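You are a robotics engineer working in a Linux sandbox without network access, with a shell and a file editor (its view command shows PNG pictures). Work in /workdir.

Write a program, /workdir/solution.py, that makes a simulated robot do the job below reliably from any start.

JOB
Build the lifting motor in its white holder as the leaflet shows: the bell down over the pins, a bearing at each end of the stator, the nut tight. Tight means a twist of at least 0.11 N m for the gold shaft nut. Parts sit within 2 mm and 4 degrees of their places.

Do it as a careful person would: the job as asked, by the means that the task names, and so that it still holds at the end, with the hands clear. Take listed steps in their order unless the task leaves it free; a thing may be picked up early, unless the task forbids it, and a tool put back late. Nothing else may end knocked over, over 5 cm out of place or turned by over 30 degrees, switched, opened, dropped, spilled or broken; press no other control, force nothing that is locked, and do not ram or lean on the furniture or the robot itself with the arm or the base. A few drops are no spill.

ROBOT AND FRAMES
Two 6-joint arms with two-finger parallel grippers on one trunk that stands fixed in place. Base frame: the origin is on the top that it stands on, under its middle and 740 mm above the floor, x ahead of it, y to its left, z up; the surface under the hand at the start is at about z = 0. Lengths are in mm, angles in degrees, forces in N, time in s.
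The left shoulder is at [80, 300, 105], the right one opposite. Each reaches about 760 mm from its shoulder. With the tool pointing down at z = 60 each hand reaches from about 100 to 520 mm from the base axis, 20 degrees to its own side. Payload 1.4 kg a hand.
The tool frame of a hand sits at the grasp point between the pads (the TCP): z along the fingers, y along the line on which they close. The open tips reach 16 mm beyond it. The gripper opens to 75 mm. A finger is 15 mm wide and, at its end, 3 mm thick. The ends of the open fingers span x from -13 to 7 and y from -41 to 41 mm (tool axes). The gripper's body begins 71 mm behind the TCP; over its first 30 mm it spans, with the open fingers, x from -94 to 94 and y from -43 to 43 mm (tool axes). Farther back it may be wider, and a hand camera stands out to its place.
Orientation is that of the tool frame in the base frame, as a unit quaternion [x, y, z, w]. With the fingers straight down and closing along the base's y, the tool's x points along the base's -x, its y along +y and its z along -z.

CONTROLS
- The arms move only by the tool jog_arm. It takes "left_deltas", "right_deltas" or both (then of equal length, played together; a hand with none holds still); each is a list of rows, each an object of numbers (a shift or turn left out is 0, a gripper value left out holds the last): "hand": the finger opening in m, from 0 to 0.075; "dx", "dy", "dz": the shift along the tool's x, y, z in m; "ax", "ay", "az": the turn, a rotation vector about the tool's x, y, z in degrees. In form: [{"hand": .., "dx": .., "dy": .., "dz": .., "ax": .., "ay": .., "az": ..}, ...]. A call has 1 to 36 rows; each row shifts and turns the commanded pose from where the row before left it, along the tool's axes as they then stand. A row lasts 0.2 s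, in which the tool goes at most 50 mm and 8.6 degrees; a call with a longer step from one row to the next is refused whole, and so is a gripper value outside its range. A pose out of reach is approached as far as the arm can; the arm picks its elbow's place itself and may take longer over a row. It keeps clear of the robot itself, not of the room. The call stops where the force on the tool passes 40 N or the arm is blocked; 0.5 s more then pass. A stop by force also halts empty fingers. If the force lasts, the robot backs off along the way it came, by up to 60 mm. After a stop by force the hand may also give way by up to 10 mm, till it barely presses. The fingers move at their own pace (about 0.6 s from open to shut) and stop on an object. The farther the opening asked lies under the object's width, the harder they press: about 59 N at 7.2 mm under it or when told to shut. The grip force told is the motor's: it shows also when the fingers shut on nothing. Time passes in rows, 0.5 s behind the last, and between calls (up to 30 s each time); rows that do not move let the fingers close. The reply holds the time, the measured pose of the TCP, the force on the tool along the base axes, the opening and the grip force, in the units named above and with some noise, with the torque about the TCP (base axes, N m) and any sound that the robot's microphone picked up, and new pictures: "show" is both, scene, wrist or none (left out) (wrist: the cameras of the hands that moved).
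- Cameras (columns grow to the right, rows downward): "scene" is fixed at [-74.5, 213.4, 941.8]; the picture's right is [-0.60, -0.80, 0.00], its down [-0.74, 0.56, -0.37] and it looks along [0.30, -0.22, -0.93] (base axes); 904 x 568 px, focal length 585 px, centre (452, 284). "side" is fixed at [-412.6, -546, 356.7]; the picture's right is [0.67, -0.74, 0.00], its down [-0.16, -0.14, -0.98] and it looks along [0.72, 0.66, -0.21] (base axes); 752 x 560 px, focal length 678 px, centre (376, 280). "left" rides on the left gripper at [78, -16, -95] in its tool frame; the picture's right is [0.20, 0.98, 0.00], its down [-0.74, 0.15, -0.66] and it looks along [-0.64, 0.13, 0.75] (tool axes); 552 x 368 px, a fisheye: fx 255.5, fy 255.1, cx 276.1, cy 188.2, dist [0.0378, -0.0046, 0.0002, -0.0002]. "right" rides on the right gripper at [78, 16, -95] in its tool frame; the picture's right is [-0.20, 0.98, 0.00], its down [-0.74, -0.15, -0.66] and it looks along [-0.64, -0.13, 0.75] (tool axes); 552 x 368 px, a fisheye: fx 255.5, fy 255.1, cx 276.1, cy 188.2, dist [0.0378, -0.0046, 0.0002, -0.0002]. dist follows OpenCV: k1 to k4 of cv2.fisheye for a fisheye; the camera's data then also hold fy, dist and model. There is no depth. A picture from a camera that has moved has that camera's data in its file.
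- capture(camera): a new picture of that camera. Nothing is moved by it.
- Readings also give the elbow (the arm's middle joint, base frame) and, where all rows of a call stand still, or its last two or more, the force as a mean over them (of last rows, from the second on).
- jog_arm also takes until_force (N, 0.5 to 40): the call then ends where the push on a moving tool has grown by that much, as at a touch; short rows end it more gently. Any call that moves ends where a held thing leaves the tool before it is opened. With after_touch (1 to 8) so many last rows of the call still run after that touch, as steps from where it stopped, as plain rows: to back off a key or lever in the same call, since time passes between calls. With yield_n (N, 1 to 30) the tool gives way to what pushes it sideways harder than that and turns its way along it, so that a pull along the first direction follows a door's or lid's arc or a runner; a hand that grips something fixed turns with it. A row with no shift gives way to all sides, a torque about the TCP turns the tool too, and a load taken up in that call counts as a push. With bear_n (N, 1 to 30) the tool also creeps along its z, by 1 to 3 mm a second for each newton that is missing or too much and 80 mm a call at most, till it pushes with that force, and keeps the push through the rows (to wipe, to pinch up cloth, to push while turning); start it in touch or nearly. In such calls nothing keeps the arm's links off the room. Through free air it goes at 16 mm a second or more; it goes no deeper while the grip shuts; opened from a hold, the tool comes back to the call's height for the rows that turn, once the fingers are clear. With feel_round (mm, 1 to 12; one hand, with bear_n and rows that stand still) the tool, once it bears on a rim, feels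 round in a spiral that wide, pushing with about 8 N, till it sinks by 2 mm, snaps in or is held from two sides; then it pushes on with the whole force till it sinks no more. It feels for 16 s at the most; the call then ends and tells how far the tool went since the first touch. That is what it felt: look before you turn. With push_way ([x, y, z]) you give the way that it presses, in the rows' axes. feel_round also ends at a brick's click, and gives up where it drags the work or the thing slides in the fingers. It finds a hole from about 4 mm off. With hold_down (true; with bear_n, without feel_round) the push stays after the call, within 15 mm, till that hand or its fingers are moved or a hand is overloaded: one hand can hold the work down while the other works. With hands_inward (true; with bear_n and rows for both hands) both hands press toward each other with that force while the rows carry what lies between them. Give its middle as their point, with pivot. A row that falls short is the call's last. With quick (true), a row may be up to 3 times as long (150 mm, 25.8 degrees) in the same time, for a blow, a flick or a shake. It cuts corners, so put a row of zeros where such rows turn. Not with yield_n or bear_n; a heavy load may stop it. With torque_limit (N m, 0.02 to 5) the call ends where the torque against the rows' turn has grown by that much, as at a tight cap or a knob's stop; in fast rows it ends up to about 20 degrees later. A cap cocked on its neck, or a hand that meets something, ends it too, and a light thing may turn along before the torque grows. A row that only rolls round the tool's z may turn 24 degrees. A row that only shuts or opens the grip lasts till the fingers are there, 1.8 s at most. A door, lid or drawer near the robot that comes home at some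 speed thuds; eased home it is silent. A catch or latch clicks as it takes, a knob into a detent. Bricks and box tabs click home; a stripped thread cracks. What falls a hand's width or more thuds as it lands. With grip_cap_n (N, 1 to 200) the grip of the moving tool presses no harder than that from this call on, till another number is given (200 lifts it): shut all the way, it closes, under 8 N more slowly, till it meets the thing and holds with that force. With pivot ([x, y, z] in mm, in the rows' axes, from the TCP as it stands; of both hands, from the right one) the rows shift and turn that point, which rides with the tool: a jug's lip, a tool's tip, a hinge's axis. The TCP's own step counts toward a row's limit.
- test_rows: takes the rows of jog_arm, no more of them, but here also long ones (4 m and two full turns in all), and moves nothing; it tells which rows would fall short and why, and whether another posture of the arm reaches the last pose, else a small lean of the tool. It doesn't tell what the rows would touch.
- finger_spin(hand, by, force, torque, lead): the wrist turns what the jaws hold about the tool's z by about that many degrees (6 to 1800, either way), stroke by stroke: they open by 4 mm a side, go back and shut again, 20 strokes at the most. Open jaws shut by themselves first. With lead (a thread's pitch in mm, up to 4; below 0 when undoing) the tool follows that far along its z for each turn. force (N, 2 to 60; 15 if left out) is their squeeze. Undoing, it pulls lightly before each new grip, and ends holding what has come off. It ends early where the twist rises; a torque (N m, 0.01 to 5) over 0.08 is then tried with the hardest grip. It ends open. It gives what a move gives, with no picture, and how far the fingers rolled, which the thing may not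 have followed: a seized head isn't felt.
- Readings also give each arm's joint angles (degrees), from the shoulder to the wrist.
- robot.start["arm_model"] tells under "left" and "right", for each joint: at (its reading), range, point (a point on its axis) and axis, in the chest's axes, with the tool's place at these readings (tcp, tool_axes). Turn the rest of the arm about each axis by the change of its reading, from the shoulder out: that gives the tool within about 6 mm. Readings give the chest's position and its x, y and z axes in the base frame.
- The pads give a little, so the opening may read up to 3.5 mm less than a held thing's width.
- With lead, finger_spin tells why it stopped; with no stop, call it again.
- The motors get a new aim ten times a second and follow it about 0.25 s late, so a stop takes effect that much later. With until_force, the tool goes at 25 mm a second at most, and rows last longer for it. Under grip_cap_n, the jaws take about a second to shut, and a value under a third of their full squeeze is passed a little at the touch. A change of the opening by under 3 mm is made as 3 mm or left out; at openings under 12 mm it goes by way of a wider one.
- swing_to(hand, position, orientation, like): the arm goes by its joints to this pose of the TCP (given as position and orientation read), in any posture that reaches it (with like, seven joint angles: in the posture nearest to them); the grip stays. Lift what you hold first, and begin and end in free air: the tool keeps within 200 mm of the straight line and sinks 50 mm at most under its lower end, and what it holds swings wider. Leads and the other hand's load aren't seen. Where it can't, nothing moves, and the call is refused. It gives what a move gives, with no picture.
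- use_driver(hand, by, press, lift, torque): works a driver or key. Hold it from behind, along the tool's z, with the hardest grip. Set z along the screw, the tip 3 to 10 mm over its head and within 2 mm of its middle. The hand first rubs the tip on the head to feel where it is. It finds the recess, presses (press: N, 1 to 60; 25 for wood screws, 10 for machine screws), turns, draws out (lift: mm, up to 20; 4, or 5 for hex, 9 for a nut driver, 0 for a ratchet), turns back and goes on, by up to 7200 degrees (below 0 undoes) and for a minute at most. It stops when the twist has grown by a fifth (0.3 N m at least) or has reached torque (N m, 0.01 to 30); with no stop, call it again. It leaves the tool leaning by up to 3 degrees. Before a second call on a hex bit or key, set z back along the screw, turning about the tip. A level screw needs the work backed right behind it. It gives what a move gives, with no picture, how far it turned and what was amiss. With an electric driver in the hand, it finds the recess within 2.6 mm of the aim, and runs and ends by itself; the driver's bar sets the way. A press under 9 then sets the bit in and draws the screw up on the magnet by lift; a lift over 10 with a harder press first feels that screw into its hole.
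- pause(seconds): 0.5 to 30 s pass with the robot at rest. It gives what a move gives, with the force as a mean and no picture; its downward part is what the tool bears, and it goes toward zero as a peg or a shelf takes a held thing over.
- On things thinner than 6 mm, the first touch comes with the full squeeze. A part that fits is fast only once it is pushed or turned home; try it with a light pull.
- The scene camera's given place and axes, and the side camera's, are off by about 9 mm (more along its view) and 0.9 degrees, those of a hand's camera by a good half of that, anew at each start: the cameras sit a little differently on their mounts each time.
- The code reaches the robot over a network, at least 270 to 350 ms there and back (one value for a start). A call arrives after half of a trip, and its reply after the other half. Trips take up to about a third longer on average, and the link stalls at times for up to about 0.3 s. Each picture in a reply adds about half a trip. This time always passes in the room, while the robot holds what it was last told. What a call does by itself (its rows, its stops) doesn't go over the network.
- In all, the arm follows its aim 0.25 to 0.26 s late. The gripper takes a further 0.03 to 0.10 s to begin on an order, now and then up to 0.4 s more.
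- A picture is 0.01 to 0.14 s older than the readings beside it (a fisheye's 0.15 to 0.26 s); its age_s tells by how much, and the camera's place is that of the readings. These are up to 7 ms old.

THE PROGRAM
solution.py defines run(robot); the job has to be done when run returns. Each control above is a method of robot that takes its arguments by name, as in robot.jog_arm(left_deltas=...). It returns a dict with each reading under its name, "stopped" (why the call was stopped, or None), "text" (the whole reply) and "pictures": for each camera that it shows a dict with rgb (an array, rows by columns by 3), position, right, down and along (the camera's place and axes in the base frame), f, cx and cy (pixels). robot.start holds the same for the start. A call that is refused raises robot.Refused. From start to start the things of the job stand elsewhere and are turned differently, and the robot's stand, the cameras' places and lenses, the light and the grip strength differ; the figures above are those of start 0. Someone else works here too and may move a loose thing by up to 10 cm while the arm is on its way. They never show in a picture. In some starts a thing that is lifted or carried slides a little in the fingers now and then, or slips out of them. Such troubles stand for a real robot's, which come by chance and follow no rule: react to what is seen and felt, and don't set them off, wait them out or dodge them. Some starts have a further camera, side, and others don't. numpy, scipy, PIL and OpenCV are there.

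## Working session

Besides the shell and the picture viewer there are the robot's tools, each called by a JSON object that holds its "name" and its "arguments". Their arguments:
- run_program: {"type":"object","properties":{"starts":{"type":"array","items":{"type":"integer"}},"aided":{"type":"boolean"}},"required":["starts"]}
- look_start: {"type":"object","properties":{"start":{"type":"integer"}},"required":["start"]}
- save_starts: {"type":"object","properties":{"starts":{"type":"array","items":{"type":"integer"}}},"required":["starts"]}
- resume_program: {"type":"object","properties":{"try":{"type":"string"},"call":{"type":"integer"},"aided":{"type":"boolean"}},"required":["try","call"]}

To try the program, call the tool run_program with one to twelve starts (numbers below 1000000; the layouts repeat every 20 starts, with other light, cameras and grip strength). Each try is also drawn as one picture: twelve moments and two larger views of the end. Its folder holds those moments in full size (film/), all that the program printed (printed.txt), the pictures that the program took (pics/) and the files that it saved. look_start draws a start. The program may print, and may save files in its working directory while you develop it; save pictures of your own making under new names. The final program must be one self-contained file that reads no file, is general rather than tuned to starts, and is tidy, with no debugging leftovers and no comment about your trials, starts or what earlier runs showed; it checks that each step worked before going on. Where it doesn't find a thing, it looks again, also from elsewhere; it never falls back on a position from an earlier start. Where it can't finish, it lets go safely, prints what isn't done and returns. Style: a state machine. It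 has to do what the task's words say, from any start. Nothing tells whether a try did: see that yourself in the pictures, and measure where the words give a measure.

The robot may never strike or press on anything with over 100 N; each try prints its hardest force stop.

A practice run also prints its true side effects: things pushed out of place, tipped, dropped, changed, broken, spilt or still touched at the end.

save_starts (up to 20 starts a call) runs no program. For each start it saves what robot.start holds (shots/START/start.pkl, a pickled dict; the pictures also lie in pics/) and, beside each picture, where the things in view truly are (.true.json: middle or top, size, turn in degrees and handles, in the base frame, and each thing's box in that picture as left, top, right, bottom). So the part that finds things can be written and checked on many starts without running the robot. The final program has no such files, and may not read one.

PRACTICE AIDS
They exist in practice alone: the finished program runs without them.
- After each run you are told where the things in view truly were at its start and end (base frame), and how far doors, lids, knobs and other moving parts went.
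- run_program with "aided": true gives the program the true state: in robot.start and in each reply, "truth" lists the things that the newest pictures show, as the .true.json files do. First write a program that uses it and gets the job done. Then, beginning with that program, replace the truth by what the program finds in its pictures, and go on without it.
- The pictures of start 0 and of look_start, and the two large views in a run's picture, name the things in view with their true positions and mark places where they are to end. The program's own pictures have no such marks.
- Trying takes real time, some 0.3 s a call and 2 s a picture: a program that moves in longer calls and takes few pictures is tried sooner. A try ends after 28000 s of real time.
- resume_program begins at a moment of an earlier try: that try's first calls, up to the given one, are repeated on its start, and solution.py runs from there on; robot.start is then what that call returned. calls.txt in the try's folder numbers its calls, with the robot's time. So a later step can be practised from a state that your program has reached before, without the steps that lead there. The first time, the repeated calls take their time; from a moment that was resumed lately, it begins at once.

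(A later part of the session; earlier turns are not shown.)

```bash
mkdir -p /workdir/src; cd /workdir; cat > src/a_geom.py <<'E'
import cv2
import numpy as np
from scipy.optimize import least_squares
from scipy.spatial.transform import Rotation

UP = np.array([0.0, 0.0, 1.0])


# ---------------------------------------------------------------- geometry

def turn(vector):
    """Rotation matrix of a rotation vector in degrees."""
    return Rotation.from_rotvec(np.radians(vector)).as_matrix()


def turn_of(matrix):
    """Rotation vector, in degrees, of a rotation matrix."""
    return np.degrees(Rotation.from_matrix(matrix).as_rotvec())


def attitude(yaw, lean=0.0):
    """Tool axes: fingers down, camera looking toward yaw, fingers leaning that way."""
    return turn([0, 0, yaw]) @ turn([0, -lean, 0]) @ np.diag([-1.0, 1.0, -1.0])


def heading(vector):
    return float(np.degrees(np.arctan2(vector[1], vector[0])))


def toward(yaw):
    return np.array([np.cos(np.radians(yaw)), np.sin(np.radians(yaw)), 0.0])


def wrap(angle, period=360.0):
    return (angle + period / 2) % period - period / 2


def unit(v):
    return v / np.maximum(np.linalg.norm(v, axis=-1, keepdims=True), 1e-9)


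def at_height(point, z):
    return np.array([point[0], point[1], z], float)


def apart(a, b):
    """Distance in the plane of the table."""
    return float(np.hypot(a[0] - b[0], a[1] - b[1]))


class View:
    """A picture with its lens and its camera's pose (axes R, place t)."""

    def __init__(self, picture):
        self.rgb = np.asarray(picture["rgb"])
        u, _, v = np.linalg.svd(np.column_stack([picture[k] for k in ("right", "down", "along")]))
        self.R, self.t = u @ v, np.array(picture["position"], float)
        self.focal = np.array([picture["f"], picture.get("fy", picture["f"])])
        self.centre = np.array([picture["cx"] - 0.4, picture["cy"] - 0.15])
        self.dist = picture.get("dist")
        self.grey = np.log(self.rgb.astype(np.float32).mean(2) + 8)

    def _bend(self, angle):
        k, a = self.dist, angle * angle
        return 1 + a * (k[0] + a * (k[1] + a * (k[2] + a * k[3])))

    def lens(self, x):
        """Pixels of points given in the camera's axes."""
        if self.dist is None:
            return x[..., :2] / np.maximum(x[..., 2:], 1e-3) * self.focal + self.centre
        r = np.hypot(x[..., 0], x[..., 1]) + 1e-12
        angle = np.arctan2(r, x[..., 2])
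        return x[..., :2] * (angle * self._bend(angle) / r)[..., None] * self.focal + self.centre

    def project(self, points):
        return self.lens((np.asarray(points, float) - self.t) @ self.R)

    def rays(self, pixels):
        x = (np.asarray(pixels, float) - self.centre) / self.focal
        if self.dist is None:
            return unit(np.concatenate([x, np.ones_like(x[..., :1])], -1)) @ self.R.T
        angle = r = np.linalg.norm(x, axis=-1, keepdims=True) + 1e-12
        for _ in range(6):
            angle = r / self._bend(angle)
        return np.concatenate([x * np.sin(angle) / r, np.cos(angle)], -1) @ self.R.T

    def hit(self, pixels, z):
        """Where the rays of these pixels meet the level z."""
        rays = self.rays(pixels)
        return self.t + rays * (z - self.t[2]) / np.minimum(rays[..., 2:], -1e-3)

    def inside(self, pixels, margin=5):
        height, width = self.rgb.shape[:2]
        u, v = pixels[..., 0], pixels[..., 1]
        ok = (u > margin) & (u < width - 1 - margin) & (v > margin) & (v < height - 1 - margin)
        if self.dist is not None:
            ok &= np.linalg.norm(pixels - self.centre, axis=-1) < 0.51 * width - margin
        return ok

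    def from_above(self, image, middle, half, step, z):
        """The level z as a map; rows run along x and columns along y."""
        xs, ys = (m + np.arange(-h, h + step / 2, step) for m, h in zip(middle, half))
        grid = np.stack(np.broadcast_arrays(xs[:, None], ys[None, :], float(z)), -1)
        return sample(image, self.project(grid)), grid


def sample(image, pixels, kind=cv2.INTER_LINEAR):
    """The image's values at pixels of any array shape."""
    flat = pixels.reshape(-1, 2).astype(np.float32)
    padded = np.resize(flat, (-(-len(flat) // 1024), 1024, 2))
    out = cv2.remap(image, padded, None, kind, borderMode=cv2.BORDER_REPLICATE)
    return out.reshape((-1,) + image.shape[2:])[:len(flat)].reshape(pixels.shape[:-1] + image.shape[2:])


def profiles(image, pixels, along, reach, half):
    """Cuts across a curve in half-pixel steps, each averaged along the curve."""
    normal = np.stack([-along[:, 1], along[:, 0]], 1)
    steps = np.arange(-reach, reach + 0.01, 0.5)
    slide = np.linspace(-1, 1, 5)[None, :, None] * (along * np.reshape(half, (-1, 1)))[:, None]
    grid = (pixels[:, None] + normal[:, None] * steps[None, :, None])[:, :, None] + slide[:, None]
    return sample(image, grid, cv2.INTER_CUBIC).mean(2), steps, normal


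def peaks(response, steps):
    """Place, height and index of each row's highest response."""
    k = np.clip(response.argmax(1), 1, response.shape[1] - 2)
    a, b, c = (response[np.arange(len(k)), k + d] for d in (-1, 0, 1))
    return steps[k] + 0.5 * np.clip(0.5 * (a - c) / np.minimum(a - 2 * b + c, -1e-9), -1, 1), b, k

E
cat > src/b_mat.py <<'E'

# ---------------------------------------------------------------- the mat as a ruler
# All places are in the work frame: origin on the table under the holder's middle, axes
# along the mat's lines.

MAT_X = (-54.7, -25, 25, 75, 125, 174.8)
MAT_Y = (-254.7,) + tuple(range(-235, 316, 50))
PLATE_HALF, PLATE_TOP = 45.0, 8.0


def mat_lines():
    rows = [(x, y, 0, 0, 1, 0) for x in MAT_X for y in range(-250, 311, 10)]
    rows += [(x, y, 0, 1, 0, 0) for y in MAT_Y for x in range(-50, 171, 10)]
    rows = np.array([r for r in rows if max(abs(r[0]), abs(r[1])) > PLATE_HALF + 5], float)
    return rows[:, :3], rows[:, 3:]


MAT_POINTS, MAT_WAYS = mat_lines()


def find_lines(view, reach):
    """Points of the mat's lines and where they show, within reach pixels of where expected."""
    pixels = view.project(MAT_POINTS)
    near = np.linalg.norm(MAT_POINTS - view.t, axis=1) < 1.9 * view.focal[0]
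    keep = view.inside(pixels) & (near | (view.dist is None))
    points, pixels = MAT_POINTS[keep], pixels[keep]
    if len(points) < 10:
        return points[:0], pixels[:0], pixels[:0]
    along = view.project(points + MAT_WAYS[keep]) - pixels
    half = np.clip(5 * np.linalg.norm(along, axis=1), 2, 9)
    cut, steps, normal = profiles(view.grey, pixels, unit(along), reach + 3, half)
    left, middle, right = cut[:, :-10], cut[:, 5:-5], cut[:, 10:]
    offset, height, k = peaks(middle - (left + right) / 2, steps[5:-5])
    each = np.arange(len(k))
    good = ((height > 0.012) & (np.abs(left - right)[each, k] < 1.2 * height + 0.01)
            & (np.abs(offset) < reach) & (middle[each, k] > np.log(45)))
    return points[good], (pixels + normal * offset[:, None])[good], normal[good]


def lock_on_mat(view, reaches=(8, 4, 2, 2)):
    """Moves the view's pose onto the mat's lines.

    Returns the count and the share of line points that fit, and the pose's information
    matrix (turn about the work axes in degrees, then shift in mm).
    """
    R0, t0, x = view.R, view.t, np.zeros(6)
    loose = np.array([3.0, 3.0, 3.0, 15.0, 15.0, 15.0])
    for reach in reaches:
        points, seen, normal = find_lines(view, reach)
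        if len(points) < 20:
            view.R, view.t = R0, t0
            return 0, 0.0, np.zeros((6, 6))

        def misses(v):
            view.R, view.t = turn(v[:3]) @ R0, t0 + v[3:]
            return np.r_[((view.project(points) - seen) * normal).sum(1), 0.2 * v / loose]

        fit = least_squares(misses, x, loss="cauchy", f_scale=max(0.2, reach / 8), max_nfev=20)
        x = fit.x
        errors = misses(x)[:-6]
    fits = np.abs(errors) < 0.5
    return int(fits.sum()), float(fits.mean()), fit.jac[:-6].T @ fit.jac[:-6] / 0.3 ** 2


def search_mat(view, pivot, spread, rng):
    """Rough random search for the pose at which the mat's lines lie on bright ridges."""
    grey = cv2.GaussianBlur(view.grey, (0, 0), 0.8)
    ridges = np.clip(grey - cv2.morphologyEx(grey, cv2.MORPH_OPEN, np.ones((5, 5))), 0, 0.08)
    mean, spread = np.zeros(6), np.array(spread, float)
    for blur in (5, 4, 3, 2.5, 2, 1.5, 1.2, 1):
        score = cv2.GaussianBlur(ridges, (0, 0), blur) - cv2.GaussianBlur(ridges, (0, 0), 3 * blur)
        tries = np.vstack([mean, mean + rng.normal(size=(400, 6)) * spread])
        Q = turn(tries[:, :3])
        places = pivot + Q @ (view.t - pivot) + tries[:, 3:]
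        pixels = view.lens((MAT_POINTS[None] - places[:, None]) @ (Q @ view.R))
        order = np.argsort(-(sample(score, pixels) * view.inside(pixels)).sum(1))
        mean, spread = tries[order[:8]].mean(0), 0.7 * tries[order[:20]].std(0) + 0.25 * spread
    Q = turn(mean[:3])
    view.R, view.t = Q @ view.R, pivot + Q @ (view.t - pivot) + mean[3:]


def find_holder(view, middle, half):
    """Place and match of the white square on the darker mat, in the view's present frame."""
    white = view.rgb.min(2).astype(np.float32)
    top, grid = view.from_above(white, middle, (half[0] + 60, half[1] + 60), 2, PLATE_TOP)
    side = np.abs(np.arange(-60, 61, 2))
    square = (np.maximum(side[:, None], side[None, :]) < PLATE_HALF).astype(np.float32)
    match = cv2.matchTemplate(top, cv2.GaussianBlur(square, (0, 0), 1), cv2.TM_CCOEFF_NORMED)
    row, column = np.unravel_index(match.argmax(), match.shape)
    return at_height(grid[row + 30, column + 30], 0), float(match.max())


def lock_from_holder(view, half, rng):
    """Finds the holder near the work frame's origin, then the mat round it."""
    place, match = find_holder(view, (0, 0), half)
    if match < 0.45:
        return None
    R0, t0, best = view.R, view.t - place, None
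    spread = (2.5, 2.5, 2.5, 2, 2, 5) if view.dist is not None else (1, 1, 1, 2, 2, 12)
    for _ in range(4):
        view.R, view.t = R0, t0
        search_mat(view, PLATE_TOP * UP, spread, rng)
        count, share, information = lock_on_mat(view)
        if best is None or count > best[0]:
            best = count, share, information, view.R, view.t
        if share > 0.75:
            break
    view.R, view.t = best[3:]
    on_holder = apart(find_holder(view, (0, 0), (20, 20))[0], (0, 0)) < 8
    return best[2] if best[0] > 80 and best[1] > 0.5 and on_holder else None

E
cat > src/d_arm.py <<'E'

# ---------------------------------------------------------------- an arm that calibrates itself

JOINTS = [0, 1, 3, 4, 5, 6]
# Unknowns of an arm: six joint offsets, shift of its foot, turn and shift of its camera.
SPREAD = np.array([0.6, 0.6, 1.0, 3, 2, 2, 20, 20, 4, 0.6, 0.6, 0.6, 5, 5, 7])


class Arm:
    def __init__(self, link, side):
        self.link, self.side = link, side
        start = link.robot.start
        model = start["arm_model"][side]
        chest = np.array(start["chest axes"], float).T
        self.axes = unit(np.array(model["axis"], float)[JOINTS]) @ chest.T
        self.points = np.array(model["point"])[JOINTS] @ chest.T + start["chest position"]
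        self.zero = np.array(model["at"])[JOINTS]
        self.limits = np.array(model["range"])[JOINTS]
        self.rest = self.reading()
        camera = View(start["pictures"][side])
        self.mount = self.rest[0].T @ camera.R, self.rest[0].T @ (camera.t - self.rest[1])
        self.errors = np.zeros(len(SPREAD))
        self.looks = []
        self.finger_views = []
        self.rest_error = np.eye(3), np.zeros(3)

    # -- readings and model

    def reading(self):
        last = self.link.last
        return (Rotation.from_quat(last[self.side + "_orientation"]).as_matrix(),
                np.array(last[self.side + "_position"], float))

    def angles(self):
        return np.array(self.link.last[self.side + "_joint angles"])[JOINTS]

    def width(self):
        return self.link.last[self.side + "_gripper_width"]

    def force(self):
        last = self.link.last
        return np.array(last.get(self.side + "_mean force", last[self.side + "_ft_force"]))

    def foot(self):
        return at_height(self.points[0] - self.link.origin, 0)

    def chain(self, angles):
        """Joint axes, points on them and the tool's pose, as they are read at these angles."""
        R, t, axes, points = np.eye(3), np.zeros(3), [], []
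        for axis, point, Q in zip(self.axes, self.points, turn(self.axes * (angles - self.zero)[:, None])):
            axes.append(R @ axis)
            points.append(R @ point + t)
            R, t = R @ Q, t + R @ (point - Q @ point)
        return np.array(axes), np.array(points), (R @ self.rest[0], R @ self.rest[1] + t)

    def solve(self, pose, angles):
        """Joint angles at which the tool is read at this pose, and whether they get there."""
        for _ in range(25):
            axes, points, (R, p) = self.chain(angles)
            miss = np.r_[3 * turn_of(pose[0] @ R.T), pose[1] - p]
            if np.abs(miss).max() < 0.02:
                return angles, True
            J = np.vstack([3 * axes.T, np.radians(np.cross(axes, p - points)).T])
            step = np.linalg.solve(J.T @ J + 0.003 * np.eye(6), J.T @ miss)
            angles = angles + step * min(1.0, 20 / np.abs(step).max())
        return angles, False

    def bent(self, pose, axes, points, errors):
        """The true pose, in the work frame, of a pose that is read on this chain."""
        R, p = pose
        for Q, point in zip(turn(axes * errors[:6, None])[::-1], points[::-1]):
            R, p = Q @ R, point + Q @ (p - point)
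        return R, p + errors[6:9] - self.link.origin

    def true_mount(self, errors=None):
        errors = self.errors if errors is None else errors
        return self.mount[0] @ turn(errors[9:12]), self.mount[1] + self.mount[0] @ errors[12:]

    def true_pose(self, pose, angles):
        R, p = self.bent(pose, *self.chain(angles)[:2], self.errors)
        return self.rest_error[0] @ R, p + self.rest_error[1]

    def pose(self):
        """Best knowledge of the tool's true pose."""
        return self.true_pose(self.reading(), self.angles())

    def to_read(self, R, p):
        """The reading and the joint angles that go with a true pose; None if out of reach."""
        pose, angles = (R, p + self.link.origin), self.angles()
        for _ in range(4):
            angles, reached = self.solve(pose, angles)
            Rt, pt = self.true_pose(pose, angles)
            pose = R @ Rt.T @ pose[0], pose[1] + p - pt
        inside = (angles > self.limits[:, 0] + 1).all() and (angles < self.limits[:, 1] - 1).all()
        return (pose, angles) if reached and inside else None

    # -- looking

    def look_misses(self, look, errors):
        R, p = self.bent(look["read"], look["axes"], look["points"], errors)
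        Rm, pm = self.true_mount(errors)
        return np.r_[turn_of(look["R"] @ (R @ Rm).T), look["t"] - (p + R @ pm)]

    def calibrate(self):
        looks = self.looks[:-12][::3] + self.looks[-12:]

        def misses(errors):
            rows = [look["weight"] @ self.look_misses(look, errors) for look in looks]
            rows += [finger_misses(seen, *self.true_mount(errors)) for seen in self.finger_views]
            return np.concatenate(rows + [errors / SPREAD])

        self.errors = least_squares(misses, self.errors, x_scale=SPREAD, max_nfev=6).x

    def look(self, picture=None):
        """A picture of the hand's camera with its true pose; the arm's model learns from it."""
        view = View(picture or self.link.call("capture", camera=self.side)["pictures"][self.side])
        read = view.R @ self.mount[0].T, self.reading()[1]
        axes, points, _ = self.chain(self.angles())
        Rm, pm = self.true_mount()
        R, p = self.true_pose(read, self.angles())
        view.R, view.t = R @ Rm, p + R @ pm
        information = self.lock(view)
        view.locked = information is not None
        if not view.locked:
            view.R, view.t = R @ Rm, p + R @ pm
            view.tool = R, p
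            return view
        slack = np.diag([0.12, 0.12, 0.15, 0.5, 0.5, 0.5]) ** 2
        doubt = np.linalg.inv(information + 1e-4 * np.eye(6))
        look = dict(read=read, axes=axes, points=points, R=view.R, t=view.t,
                    weight=np.linalg.cholesky(np.linalg.inv(slack + doubt)).T)
        if self.looks and np.abs(points - self.looks[-1]["points"]).max() < 12:
            self.looks.pop()
        self.looks.append(look)
        self.calibrate()
        left = doubt @ np.linalg.solve(slack + doubt, self.look_misses(look, self.errors))
        view.R, view.t = turn(-left[:3]) @ view.R, view.t - left[3:]
        Rm, pm = self.true_mount()
        view.tool = view.R @ Rm.T, view.t - view.R @ Rm.T @ pm
        R, p = self.bent(self.reading(), axes, points, self.errors)
        self.rest_error = view.tool[0] @ R.T, view.tool[1] - p
        return view

    def lock(self, view):
        if not self.looks:
            return lock_from_holder(view, (70, 70), self.link.rng)
        R, t = view.R, view.t
        for searching in (False, True):
            view.R, view.t = R, t
            if searching:
                search_mat(view, at_height(t, 0), (1, 1, 1, 4, 4, 3), self.link.rng)
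            count, share, information = lock_on_mat(view)
            if count > 40 and share > 0.55 and np.linalg.norm(view.t - t) < 18:
                return information
        return None

    # -- moving

    def rows(self, start, end, pace=35.0):
        """Rows that take the commanded pose as far as from one reading to another."""
        spin, shift = turn_of(start[0].T @ end[0]), end[1] - start[1]
        n = int(max(1, np.ceil(np.linalg.norm(shift) / pace), np.ceil(np.linalg.norm(spin) / 7)))
        steps = [(start[0] @ turn(spin * i / n)).T @ shift / n / 1000 for i in range(n)]
        return [dict(zip(("dx", "dy", "dz", "ax", "ay", "az"), map(float, (*step, *(spin / n)))))
                for step in steps]

    def jog(self, rows, look=False, **options):
        if look:
            rows, options = rows + [{}] * 2, dict(options, show="wrist")
        reply = self.link.call("jog_arm", **{self.side + "_deltas": rows}, **options)
        return self.look(reply["pictures"].get(self.side)) if look else reply

    def move(self, R, p, pace=35.0, hand=None, **options):
        """Goes straight to a true pose."""
        goal = self.to_read(R, np.asarray(p, float))
        if goal is None:
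            raise Trouble(f"the {self.side} hand can't reach {np.round(p)}")
        rows = self.rows(self.reading(), goal[0], pace)
        if hand is not None:
            rows[0]["hand"] = hand / 1000
        return self.jog(rows, **options)


class Trouble(Exception):
    """A step did not work."""


class Link:
    """The robot, its newest readings and the work frame's place in the base frame."""

    def __init__(self, robot):
        self.robot, self.last = robot, robot.start
        self.origin = np.zeros(3)
        self.rng = np.random.default_rng(0)

    def call(self, name, **arguments):
        reply = getattr(self.robot, name)(**arguments)
        if "left_position" in reply:
            self.last = reply
        return reply

E
cat > src/dev.py <<'E'

# ---- development only
import pickle, os, sys, time, traceback
np.set_printoptions(precision=2, suppress=True, linewidth=200)
LOG = open('log.txt', 'w', buffering=1) if os.path.exists('.link') else sys.stdout
KEEP = []
def log(*a): print(*a, file=LOG)
def keep(tag, arm, view, **k):
    KEEP.append(dict(tag=tag, side=arm.side if arm else None, view=dict(view.__dict__, grey=None), last={a: b for a, b in arm.link.last.items() if a not in ('pictures', 'text')} if arm else None,
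                     origin=arm.link.origin if arm else None, mount=arm.true_mount() if arm else None, nominal=arm.mount if arm else None, **k))
def dump(): pickle.dump(KEEP, open('keep.pkl', 'wb'))
def truth(link, name):
    T = [t for t in link.robot.start['truth'] if t['name'] == name]
    return [np.array(t['centre']) - true_origin(link.robot.start['truth']) for t in T]
def true_origin(T):
    for t in T:
        if t['name'] == 'spring clamp': return np.array([t['centre'][0] - 301, t['centre'][1] - 499, 0])
        if t['name'] == 'silver thumb nut': return np.array([t['centre'][0] + 26, t['centre'][1] + 535, 0])
E
cat > load.py <<'E'
import glob
for _f in sorted(glob.glob('/workdir/src/[a-y]_*.py'))+['/workdir/src/dev.py']:
    exec(compile(open(_f).read(),_f,'exec'))
import json
def save(n,a): cv2.imwrite('/workdir/pics/'+n,np.ascontiguousarray(a[...,::-1]) if a.ndim==3 else a)
def kept(run):
    K=pickle.load(open(glob.glob(f'/workdir/runs/{run}/keep.pkl')[0],'rb'))
    for k in K:
        v=View.__new__(View);v.__dict__.update(k['view']);v.grey=np.log(v.rgb.astype(np.float32).mean(2)+8);k['view']=v
    return K
def tile(ims,cols):
    h=max(i.shape[0] for i in ims);w=max(i.shape[1] for i in ims);W=np.zeros((h*((len(ims)+cols-1)//cols),w*cols,3),np.uint8)
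    for k,i in enumerate(ims):
        if i.ndim==2: i=np.dstack([i]*3)
        W[(k//cols)*h:(k//cols)*h+i.shape[0],(k%cols)*w:(k%cols)*w+i.shape[1]]=i
    return W
def zoom(v,mid,half,sc,curves=(),label=None,gamma=1,img=None):
    u0,v0=mid[0]-half,mid[1]-half;M=np.array([[sc,0,-u0*sc],[0,sc,-v0*sc]],float)
    a=cv2.warpAffine(v.rgb if img is None else img,M,(int(2*half*sc),)*2,flags=cv2.INTER_CUBIC)
    if gamma!=1: a=(255*(a/255.)**gamma).astype(np.uint8)
    cols=[(0,255,0),(0,255,255),(255,0,255),(255,255,0),(255,255,255)]
    for i,c in enumerate(curves):
        for p in (np.reshape(c,(-1,2))-[u0,v0])*sc: cv2.circle(a,(int(p[0]*16),int(p[1]*16)),12,cols[i%5],-1,cv2.LINE_AA,4)
    if label: cv2.putText(a,str(label),(3,14),0,.5,(255,255,0),1,cv2.LINE_AA)
    return a
def circ(c,r,n=40,R=np.eye(3)):
    a=np.linspace(0,2*np.pi,n,endpoint=False);return np.asarray(c,float)+np.c_[r*np.cos(a),r*np.sin(a),0*a]@R.T
E
cat > t_scene.py <<'E'
from load import *
rng=np.random.default_rng(0)
for s in range(20):
    d=pickle.load(open(f'shots/{s}/start.pkl','rb'));T=json.load(open(f'shots/{s}/pics/000_scene.true.json'))['things']
    v=View(d['pictures']['scene']);p,m=find_holder(v,(250,0),(150,250));v.t=v.t-p;t0=time.time()
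    i=lock_from_holder(v,(10,10),rng);print(s,p-true_origin(T),'%.2f'%m,i is not None,lock_on_mat(v)[:2],'%.1f'%(time.time()-t0))
E
python3 t_scene.py
```

```text
0 [20. 12.  0.] 0.74 True (531, 0.9779005524861878) 0.2
1 [  8. -12.   0.] 0.84 True (340, 0.918918918918919) 0.2
2 [  2. -30.   0.] 0.77 True (523, 0.9649446494464945) 0.2
3 [-14.  16.   0.] 0.81 True (413, 0.9604651162790697) 0.2
4 [-10.  12.   0.] 0.85 True (521, 0.9720149253731343) 0.2
5 [ 6. 20.  0.] 0.80 True (444, 0.9548387096774194) 0.2
6 [0. 4. 0.] 0.78 True (540, 0.989010989010989) 0.2
7 [-4. -2.  0.] 0.76 True (450, 0.9394572025052192) 0.2
8 [-10.  -4.   0.] 0.79 True (466, 0.9588477366255144) 0.2
9 [14. -2.  0.] 0.81 True (469, 0.9610655737704918) 0.2
10 [20. 18.  0.] 0.81 True (472, 0.9254901960784314) 0.2
11 [16.  0.  0.] 0.77 True (345, 0.9504132231404959) 0.3
12 [12.  4.  0.] 0.75 True (498, 0.950381679389313) 0.2
13 [10. 10.  0.] 0.83 True (444, 0.9487179487179487) 0.2
14 [18. -8.  0.] 0.75 True (440, 0.9649122807017544) 0.3
15 [ 4. 24.  0.] 0.78 True (531, 0.9833333333333333) 0.3
16 [ 8. -8.  0.] 0.72 True (562, 0.9929328621908127) 0.2
17 [6. 2. 0.] 0.80 True (466, 0.9728601252609603) 0.2
18 [-6. 20.  0.] 0.83 True (423, 0.9548532731376975) 0.2
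19 [28.  8.  0.] 0.79 True (510, 0.9883720930232558) 0.3
```

```bash
cd /workdir; cat > build.sh <<'E'
#!/bin/bash
# build.sh [experiment]
cd /workdir
cat src/[a-y]_*.py src/dev.py $1 > solution.py; python3 -m py_compile solution.py
E
chmod +x build.sh; cat > exp.py <<'E'
def run(robot):
    try: go(robot)
    except Exception: traceback.print_exc()
    dump()
def go(robot):
    link=Link(robot);v=View(robot.start['pictures']['scene']);link.origin,_=find_holder(v,(250,0),(150,250))
    A={s:Arm(link,s) for s in('left','right')}
    def see(a,tag,yaw,lean,p,**k):
        try: v=a.move(attitude(yaw,lean),p,look=True,**k)
        except Trouble as e: log(e);return
        log(tag,a.side,v.locked,v.tool[1]-p,turn_of(v.tool[0]@attitude(yaw,lean).T),a.errors,a.rest_error[1]);keep(tag,a,v)
    def orbit(a,tag,c,top):
        az=heading(c-a.foot())
        for dy,lean,back,up in ((0,0,0,30),(0,0,-50,30),(0,25,50,8),(-60,0,0,25),(-60,20,50,10),(60,0,0,25),(60,20,50,10),(0,30,70,0),(0,0,0,80)):
            a.move(a.pose()[0],at_height(a.pose()[1],top+55))
            p=at_height(c,top+16+up)-back*toward(az+dy)
            try: a.move(attitude(az+dy,lean),at_height(p,top+55))
            except Trouble as e: log(e);continue
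            see(a,tag,az+dy,lean,p)
    for s,a in A.items():
        az=heading(-a.foot());sg=1 if s=='left' else -1
        a.move(attitude(-sg*20),a.foot()+[200,-sg*60,140])
        for dy in (0,-70,-35,35,70,0): see(a,'cal',az+dy,0,np.array([0,0,100.])-30*toward(az))
        see(a,'cal',az,25,np.array([0,0,90.])-60*toward(az));see(a,'cal',az,-15,np.array([0,0,90.])-50*toward(az))
        for w in (75,60,45,30,15,0):
            a.jog([{'hand':w/1000}]+[{}]*3);see(a,'fing',az,0,np.array([60,sg*90,45.]));KEEP[-1]['w']=a.width()
        a.jog([{'hand':.075}]);a.move(attitude(az),[60,sg*90,110])
        if s=='left':
            orbit(a,'bearing',truth(link,'ball bearing')[1],27);orbit(a,'nut',truth(link,'gold shaft nut')[0],36);orbit(a,'bell',truth(link,'red motor bell')[0],48)
        else: orbit(a,'stator',truth(link,'wound stator')[0],31);orbit(a,'holder',np.zeros(3),14)
        a.move(attitude(-sg*20),a.foot()+[200,-sg*40,140])
    L,R=A['left'],A['right']
    for yaw in (-60,-10,30):
        see(L,'crossL',yaw,0,np.array([20,70,50.]))
        see(R,'crossR',70,40,np.array([-10,-50,50.]))
    v=View(link.call('capture',camera='scene')['pictures']['scene']);keep('scene',L,v)
E
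./build.sh exp.py
```

```text
(no output)
```

{"name": "run_program", "arguments": {"starts": [19,2], "aided": true}}

```text
start 19: the program ran to its end; ended at 330 s after 189 calls; force stops 0; side effects: none; picture: runs/004_start19/film.png
truly, at the start (base frame, mm): red motor bell middle [222.0, 96.0, 24.0], turned 135.0 degrees; ball bearing middle [346.0, 260.0, 24.0], turned -105.0 degrees; wound stator middle [142.0, -184.0, 16.0], turned -125.0 degrees; ball bearing middle [320.0, 164.0, 24.0], turned -105.0 degrees; gold shaft nut middle [333.0, 212.0, 28.0], turned 75.0 degrees; bearing peg board middle [333.0, 212.0, 13.0], turned -105.0 degrees; green cell middle [334.0, -411.0, 41.0], turned 90.0 degrees; green cell middle [334.0, -457.0, 41.0], turned 90.0 degrees; wooden cell rack middle [334.0, -480.0, 15.0], turned -90.0 degrees; green cell middle [334.0, -503.0, 41.0], turned 90.0 degrees; green cell middle [334.0, -549.0, 41.0], turned 90.0 degrees; spring clamp middle [581.0, 489.0, 13.0], turned 125.0 degrees; silver thumb nut middle [254.0, -545.0, 8.0], turned 90.0 degrees; leaflet middle [550.0, 22.0, 133.0], turned -100.0 degrees; white pack shell middle [299.0, -680.0, 49.0], turned -90.0 degrees; leaflet middle [588.0, -680.0, 133.0], turned -90.0 degrees
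truly, at the end (base frame, mm): red motor bell middle [222.0, 96.0, 24.0], turned 135.0 degrees; ball bearing middle [346.0, 260.0, 24.0], turned -105.0 degrees; wound stator middle [142.0, -184.0, 16.0], turned -125.0 degrees; ball bearing middle [320.0, 164.0, 24.0], turned -105.0 degrees; gold shaft nut middle [333.0, 212.0, 28.0], turned 75.0 degrees; bearing peg board middle [333.0, 212.0, 13.0], turned -105.0 degrees; leaflet middle [550.0, 22.0, 133.0], turned -100.0 degrees; green cell middle [334.0, -411.0, 41.0], turned 90.0 degrees; green cell middle [334.0, -457.0, 41.0], turned 90.0 degrees; wooden cell rack middle [334.0, -480.0, 15.0], turned -90.0 degrees; green cell middle [334.0, -503.0, 41.0], turned 90.0 degrees

start 2: the program ran to its end; ended at 346 s after 189 calls; force stops 0; side effects: none; picture: runs/004_start2/film.png
truly, at the start (base frame, mm): red motor bell middle [179.0, 102.0, 24.0], turned -45.0 degrees; ball bearing middle [373.0, 274.0, 24.0], turned -80.0 degrees; wound stator middle [344.0, -200.0, 16.0], turned 129.0 degrees; ball bearing middle [390.0, 175.0, 24.0], turned -80.0 degrees; gold shaft nut middle [382.0, 224.0, 28.0], turned 100.0 degrees; bearing peg board middle [382.0, 224.0, 13.0], turned -80.0 degrees; green cell middle [334.0, -411.0, 41.0], turned 90.0 degrees; green cell middle [334.0, -457.0, 41.0], turned 90.0 degrees; wooden cell rack middle [334.0, -480.0, 15.0], turned -90.0 degrees; green cell middle [334.0, -503.0, 41.0], turned 90.0 degrees; green cell middle [334.0, -549.0, 41.0], turned 90.0 degrees; spring clamp middle [581.0, 489.0, 13.0], turned 125.0 degrees; silver thumb nut middle [254.0, -545.0, 8.0], turned 90.0 degrees; leaflet middle [605.0, 62.0, 133.0],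 turned -84.0 degrees; white pack shell middle [299.0, -680.0, 49.0], turned -90.0 degrees; leaflet middle [588.0, -680.0, 133.0], turned -90.0 degrees
truly, at the end (base frame, mm): red motor bell middle [179.0, 102.0, 24.0], turned -45.0 degrees; ball bearing middle [373.0, 274.0, 24.0], turned -80.0 degrees; wound stator middle [289.0, -266.0, 16.0], turned 123.0 degrees; ball bearing middle [390.0, 175.0, 24.0], turned -80.0 degrees; gold shaft nut middle [382.0, 224.0, 28.0], turned 100.0 degrees; bearing peg board middle [382.0, 224.0, 13.0], turned -80.0 degrees; leaflet middle [605.0, 62.0, 133.0], turned -84.0 degrees; green cell middle [334.0, -411.0, 41.0], turned 90.0 degrees; green cell middle [334.0, -457.0, 41.0], turned 90.0 degrees; wooden cell rack middle [334.0, -480.0, 15.0], turned -90.0 degrees; green cell middle [334.0, -503.0, 41.0], turned 90.0 degrees
```

```bash
cd /workdir; grep -v fing runs/004_start19/log.txt | awk 'NR%3==1' | cut -c1-190; grep -c False runs/004*/log.txt; python3 - <<'E'
from load import *
K=kept('004_start19')
save('a.png',tile([k['view'].rgb for k in K if k['tag']=='crossR']+[k['view'].rgb for k in K if k['tag']=='fing' and k['side']=='left'],3))
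E
```

```text
cal left True [17.43  6.78  1.05] [-0.01 -0.55 -1.07] [-0.04 -0.04 -0.14 -0.27  0.53 -1.07 21.41  6.59  0.4  -0.02 -0.02  0.06  1.18  0.98  0.09] [0.01 0.   0.01]
cal left True [-0.77 -0.19 -1.24] [ 0.28  0.41 -0.02] [ 0.04 -0.1   0.09  0.03  0.59 -1.03 23.68  8.22  1.16 -0.37 -0.19  0.02 -1.88  0.46  1.09] [-0.38 -0.11  0.31]
cal left True [-1.03 -0.14 -4.9 ] [ 0.45  0.79 -0.47] [ 0.02 -0.02  0.87 -0.88  0.52 -1.08 23.36  8.6   0.49 -0.32 -0.14  0.09 -1.54  3.75 -2.56] [ 0.44  0.58 -0.2 ]
bearing left True [ 1.8  -0.42  2.17] [-0.06 -0.15  0.28] [ 0.08 -0.11  0.71 -0.61  0.46 -1.03 24.08  8.45 -0.86 -0.4  -0.19  0.06 -1.5   4.04 -2.95] [ 0.11 -0.85  1.27]
bearing left True [-0.41 -1.14  4.14] [ 0.01 -0.79 -0.58] [ 0.08  0.03  1.03 -1.08  0.35 -1.03 23.86  8.98  2.91 -0.44 -0.11  0.12 -1.58  3.1  -1.88] [ 0.   -0.6   1.06]
bearing left True [-0.19 -1.07  1.66] [-0.19 -0.08 -0.6 ] [ 0.06 -0.06  1.16 -1.28  0.23 -1.06 24.13  9.23  3.5  -0.37 -0.05  0.18 -1.87  3.07 -1.87] [-0.56 -0.7  -0.08]
nut left True [ 0.62 -0.89  3.05] [ 0.11 -0.14 -0.1 ] [-0.   -0.19  1.09 -1.09  0.17 -1.12 24.35  8.89  2.44 -0.37 -0.07  0.16 -2.16  3.33 -2.15] [-0.11 -0.84  0.81]
nut left True [ 0.38 -0.32  3.27] [-0.04 -0.35 -0.31] [ 0.04 -0.18  1.16 -1.17  0.14 -1.08 24.37  9.11  2.97 -0.4  -0.06  0.17 -2.12  3.32 -2.  ] [ 0.11 -0.44  0.92]
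nut left True [-1.31  0.15  1.15] [-0.14  0.02 -0.47] [ 0.01 -0.21  1.08 -1.13  0.12 -1.11 24.05  9.04  2.18 -0.33 -0.06  0.17 -2.15  3.73 -2.24] [-0.19 -0.54  0.17]
bell left True [-0.8  -1.68  2.49] [ 0.06 -0.12 -0.29] [ 0.04 -0.17  0.99 -1.07  0.14 -1.08 23.88  9.    1.78 -0.34 -0.05  0.18 -1.94  3.78 -2.4 ] [-0.49  0.09 -0.85]
bell left True [ 0.41 -0.87  3.91] [-0.34 -0.58 -0.27] [ 0.06 -0.2   1.19 -1.25  0.2  -1.07 24.14  8.97  2.56 -0.29 -0.07  0.17 -1.95  3.66 -2.31] [ 0.09  0.16 -0.03]
bell left True [ 0.25  0.98 10.4 ] [ 0.06 -0.25 -0.25] [ 0.05 -0.26  0.95 -0.89  0.25 -1.14 24.2   8.82  0.46 -0.34 -0.06  0.15 -2.11  4.19 -2.61] [-0.48  0.47 -0.28]
cal right True [ 3.78 -0.93 -1.15] [-1.12  0.36  0.83] [ 0.04  0.49  0.52  1.77  2.03 -1.35 30.7  15.61 -1.27 -0.37  0.16 -0.07  1.16 -1.75  2.26] [0.17 0.18 0.14]
cal right True [ 0.25 -0.26  0.49] [-0.01  0.08 -0.02] [ 0.3   0.22  1.17  1.5   2.07 -1.04 33.2  14.34 -1.55 -0.33  0.21 -0.03  2.25 -0.9   1.26] [-0.42 -0.59 -0.59]
cal right True [-0.2   0.99 -1.47] [ 0.67 -0.82 -0.45] [ 0.5   0.42  0.77  1.7   2.08 -0.96 33.54 13.12 -2.14 -0.33  0.21 -0.04  2.44 -0.75  1.24] [ 0.24  1.18 -0.18]
stator right True [27.48 31.13 33.29] [-6.54  6.15 -0.25] [ 0.22  0.32  0.21  2.34  2.06 -1.24 32.38 14.23 -5.54 -0.36  0.22 -0.06  2.64 -0.44  0.84] [-0.16 -0.09 -0.22]
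stator right True [0.41 1.05 2.44] [ 0.34 -0.2   0.84] [ 0.14  0.32  0.22  2.42  1.93 -1.3  32.37 13.85 -5.48 -0.43  0.16 -0.16  3.1  -0.26  1.32] [-0.11 -0.86 -0.17]
stator right True [-1.67 -0.16 -2.72] [ 0.18  0.45 -0.38] [ 0.14  0.31  0.41  2.12  1.77 -1.32 32.12 13.87 -3.72 -0.41  0.03 -0.29  2.77 -0.69  1.89] [-0.72  0.04  0.09]
holder right True [-0.9  -1.19  3.59] [ 0.39 -0.11  0.54] [ 0.06  0.34  0.36  2.16  1.77 -1.41 31.9  13.83 -3.17 -0.38  0.04 -0.29  2.73 -1.18  2.4 ] [ 0.1  -0.06 -0.08]
holder right True [-1.25  1.51  2.71] [0.04 0.   0.35] [ 0.05  0.4   0.49  2.02  1.89 -1.44 31.67 13.91 -1.61 -0.37  0.11 -0.23  2.73 -1.91  3.08] [-0.21  0.01 -0.35]
holder right True [-0.84  0.92 -0.71] [-0.02 -0.34 -0.53] [ 0.09  0.4   0.67  1.75  1.98 -1.46 31.78 13.93  0.09 -0.27  0.15 -0.16  2.75 -2.42  3.45] [-0.7   0.43 -0.04]
crossL left True [-2.05 -2.32 -0.41] [-0.04  0.1  -1.34] [ 0.05 -0.18  0.87 -0.78  0.3  -1.14 24.09  8.7   0.45 -0.43 -0.08  0.14 -2.    3.92 -2.46] [-0.12 -0.49 -0.54]
crossR right True [-1.29  0.79 -0.8 ] [0.08 0.13 0.63] [ 0.1   0.42  0.46  1.92  1.97 -1.48 31.69 13.86 -1.08 -0.26  0.14 -0.15  2.59 -2.11  3.19] [ 0.48 -0.04  0.08]
runs/004_start19/log.txt:0
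runs/004_start2/log.txt:0
```

View /workdir/pics/a.png

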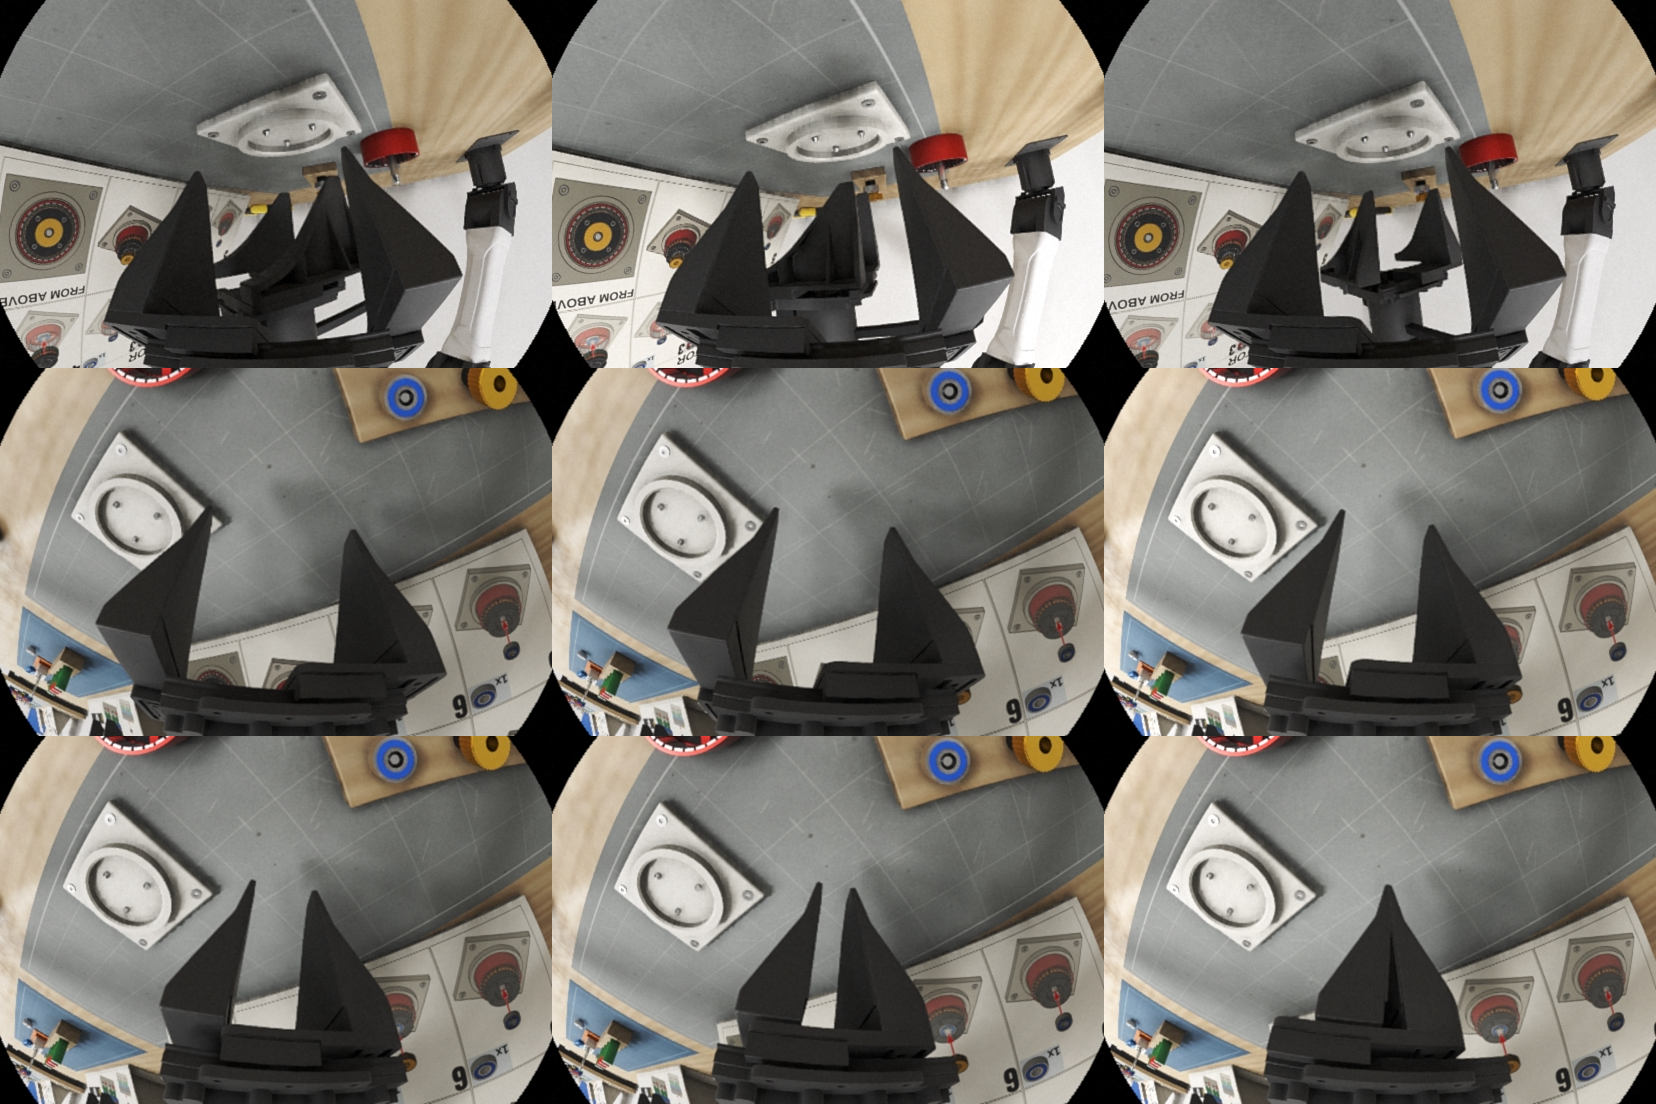

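```bash
cd /workdir; python3 - <<'E'
from load import *
ims=[]
for run in ('004_start19','004_start2'):
    K=kept(run);L=[k for k in K if k['tag']=='crossL'];Rr=[k for k in K if k['tag']=='crossR']
    for l,r in zip(L,Rr):
        R,p=l['view'].tool;v=r['view'];print(l['last']['left_position'],r['last']['left_position'],R.T@(v.t-p))
        c=R.T@(v.t-p)
        # orthophoto on the tool's plane facing the camera
        g=np.arange(-50,50.01,.2);z=np.arange(-60,30,.2)
        if abs(c[1])>abs(c[0])*2.2: P=np.stack(np.broadcast_arrays(g[None],np.sign(c[1])*37.5,z[:,None]),-1);lab='x-z at near pad'
        else: P=np.stack(np.broadcast_arrays(0.,g[None]*1.0,z[:,None]),-1);lab='y-z at x=0'
        a=sample(v.rgb,v.project(p+P@R.T),cv2.INTER_CUBIC);a=(255*(a/255.)**.6).astype(np.uint8)
        for i in range(0,501,50): cv2.line(a,(i,0),(i,450),(0,255,0) if i==250 else (0,120,200),1)
        for i in range(0,450,50): cv2.line(a,(0,i),(500,i),(0,255,0) if i==300 else (0,120,200),1)
        cv2.putText(a,lab,(3,14),0,.5,(255,255,0));ims.append(a)
save('a.png',tile(ims,3))
E
```

```text
[303.7, 58.9, 53.2] [303.8, 59.1, 53.1] [-150.   -190.95  -22.48]
[302.2, 55.5, 52.5] [302.2, 55.6, 52.5] [  40.33 -235.08  -20.55]
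[305.2, 57.8, 53.0] [305.2, 57.9, 53.0] [ 188.89 -150.42  -19.44]
[303.8, 64.7, 54.9] [303.9, 64.6, 55.0] [-162.58 -195.08  -20.25]
[305.8, 57.2, 51.5] [305.8, 57.3, 51.5] [  39.89 -241.24  -19.3 ]
[308.5, 61.5, 52.5] [308.5, 61.5, 52.5] [ 193.59 -156.8   -18.59]
```

View /workdir/pics/a.png

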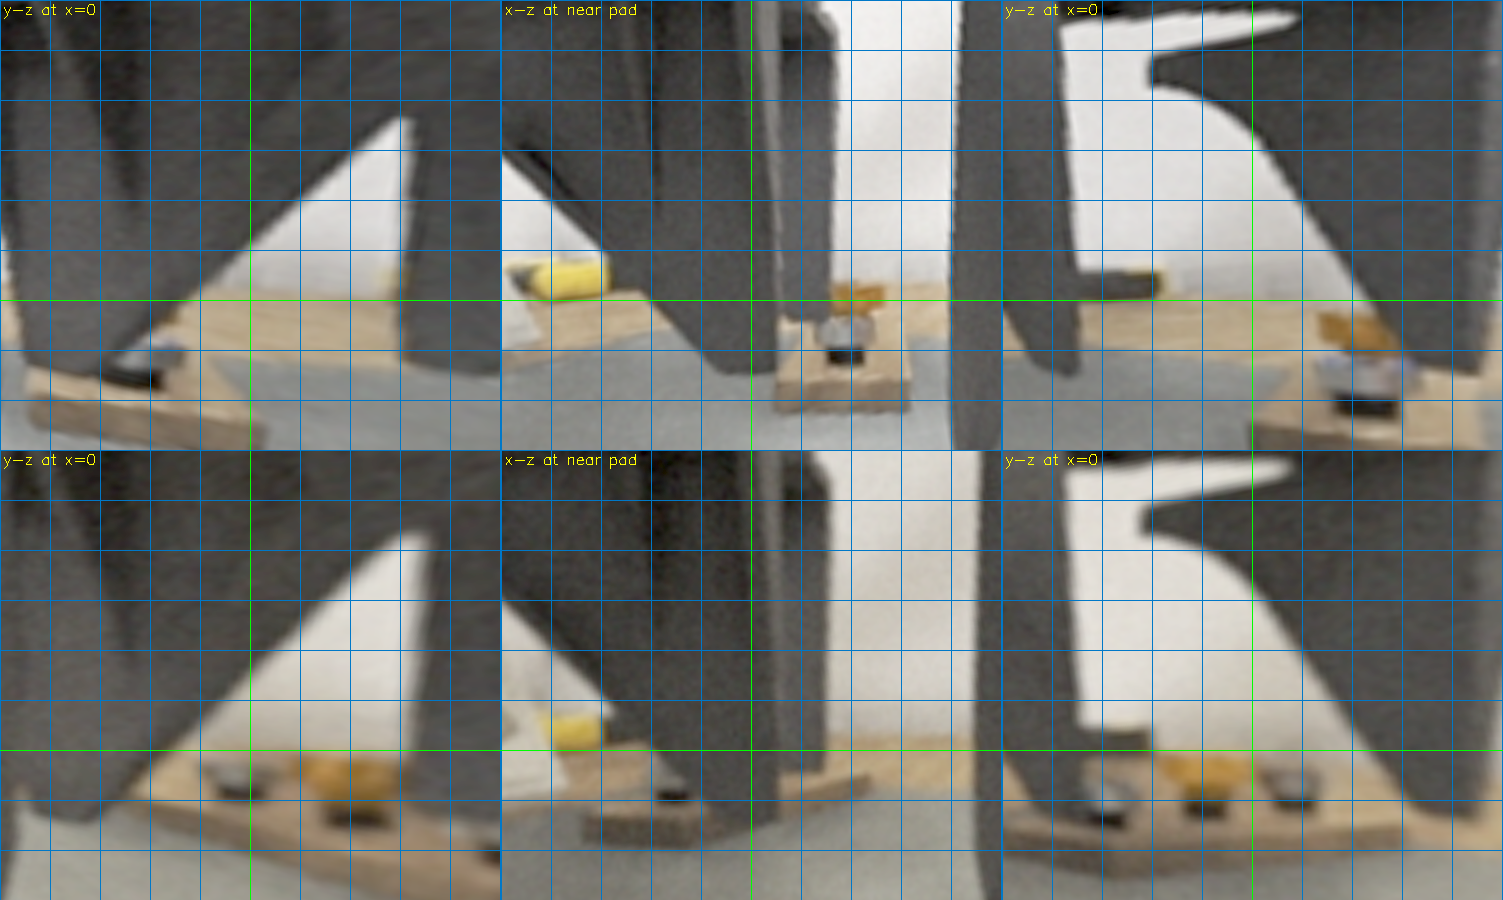

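```bash
cd /workdir; python3 - <<'E'
from load import *
K=kept('004_start19');O=np.array([280,-10,0])
C={'bearing':([320,164,24],17),'nut':([333,212,28],20),'bell':([222,96,20],40),'stator':([142,-184,16],34)}
ims=[]
for n,(c,h) in C.items():
    ks=[k for k in K if k['tag']==n]
    for i in (0,1,2,7):
        v=ks[min(i,len(ks)-1)]['view'];c0=np.array(c)-O;d=np.linalg.norm(v.t-c0);half=h*255/d
        ims.append(zoom(v,v.project(c0),half,220/half,label='%s el %.0f d %.0f'%(n,np.degrees(np.arcsin((v.t-c0)[2]/d)),d),gamma=.55 if n=='stator' else .8))
save('a.png',tile(ims,4))
E
```

```text
(no output)
```

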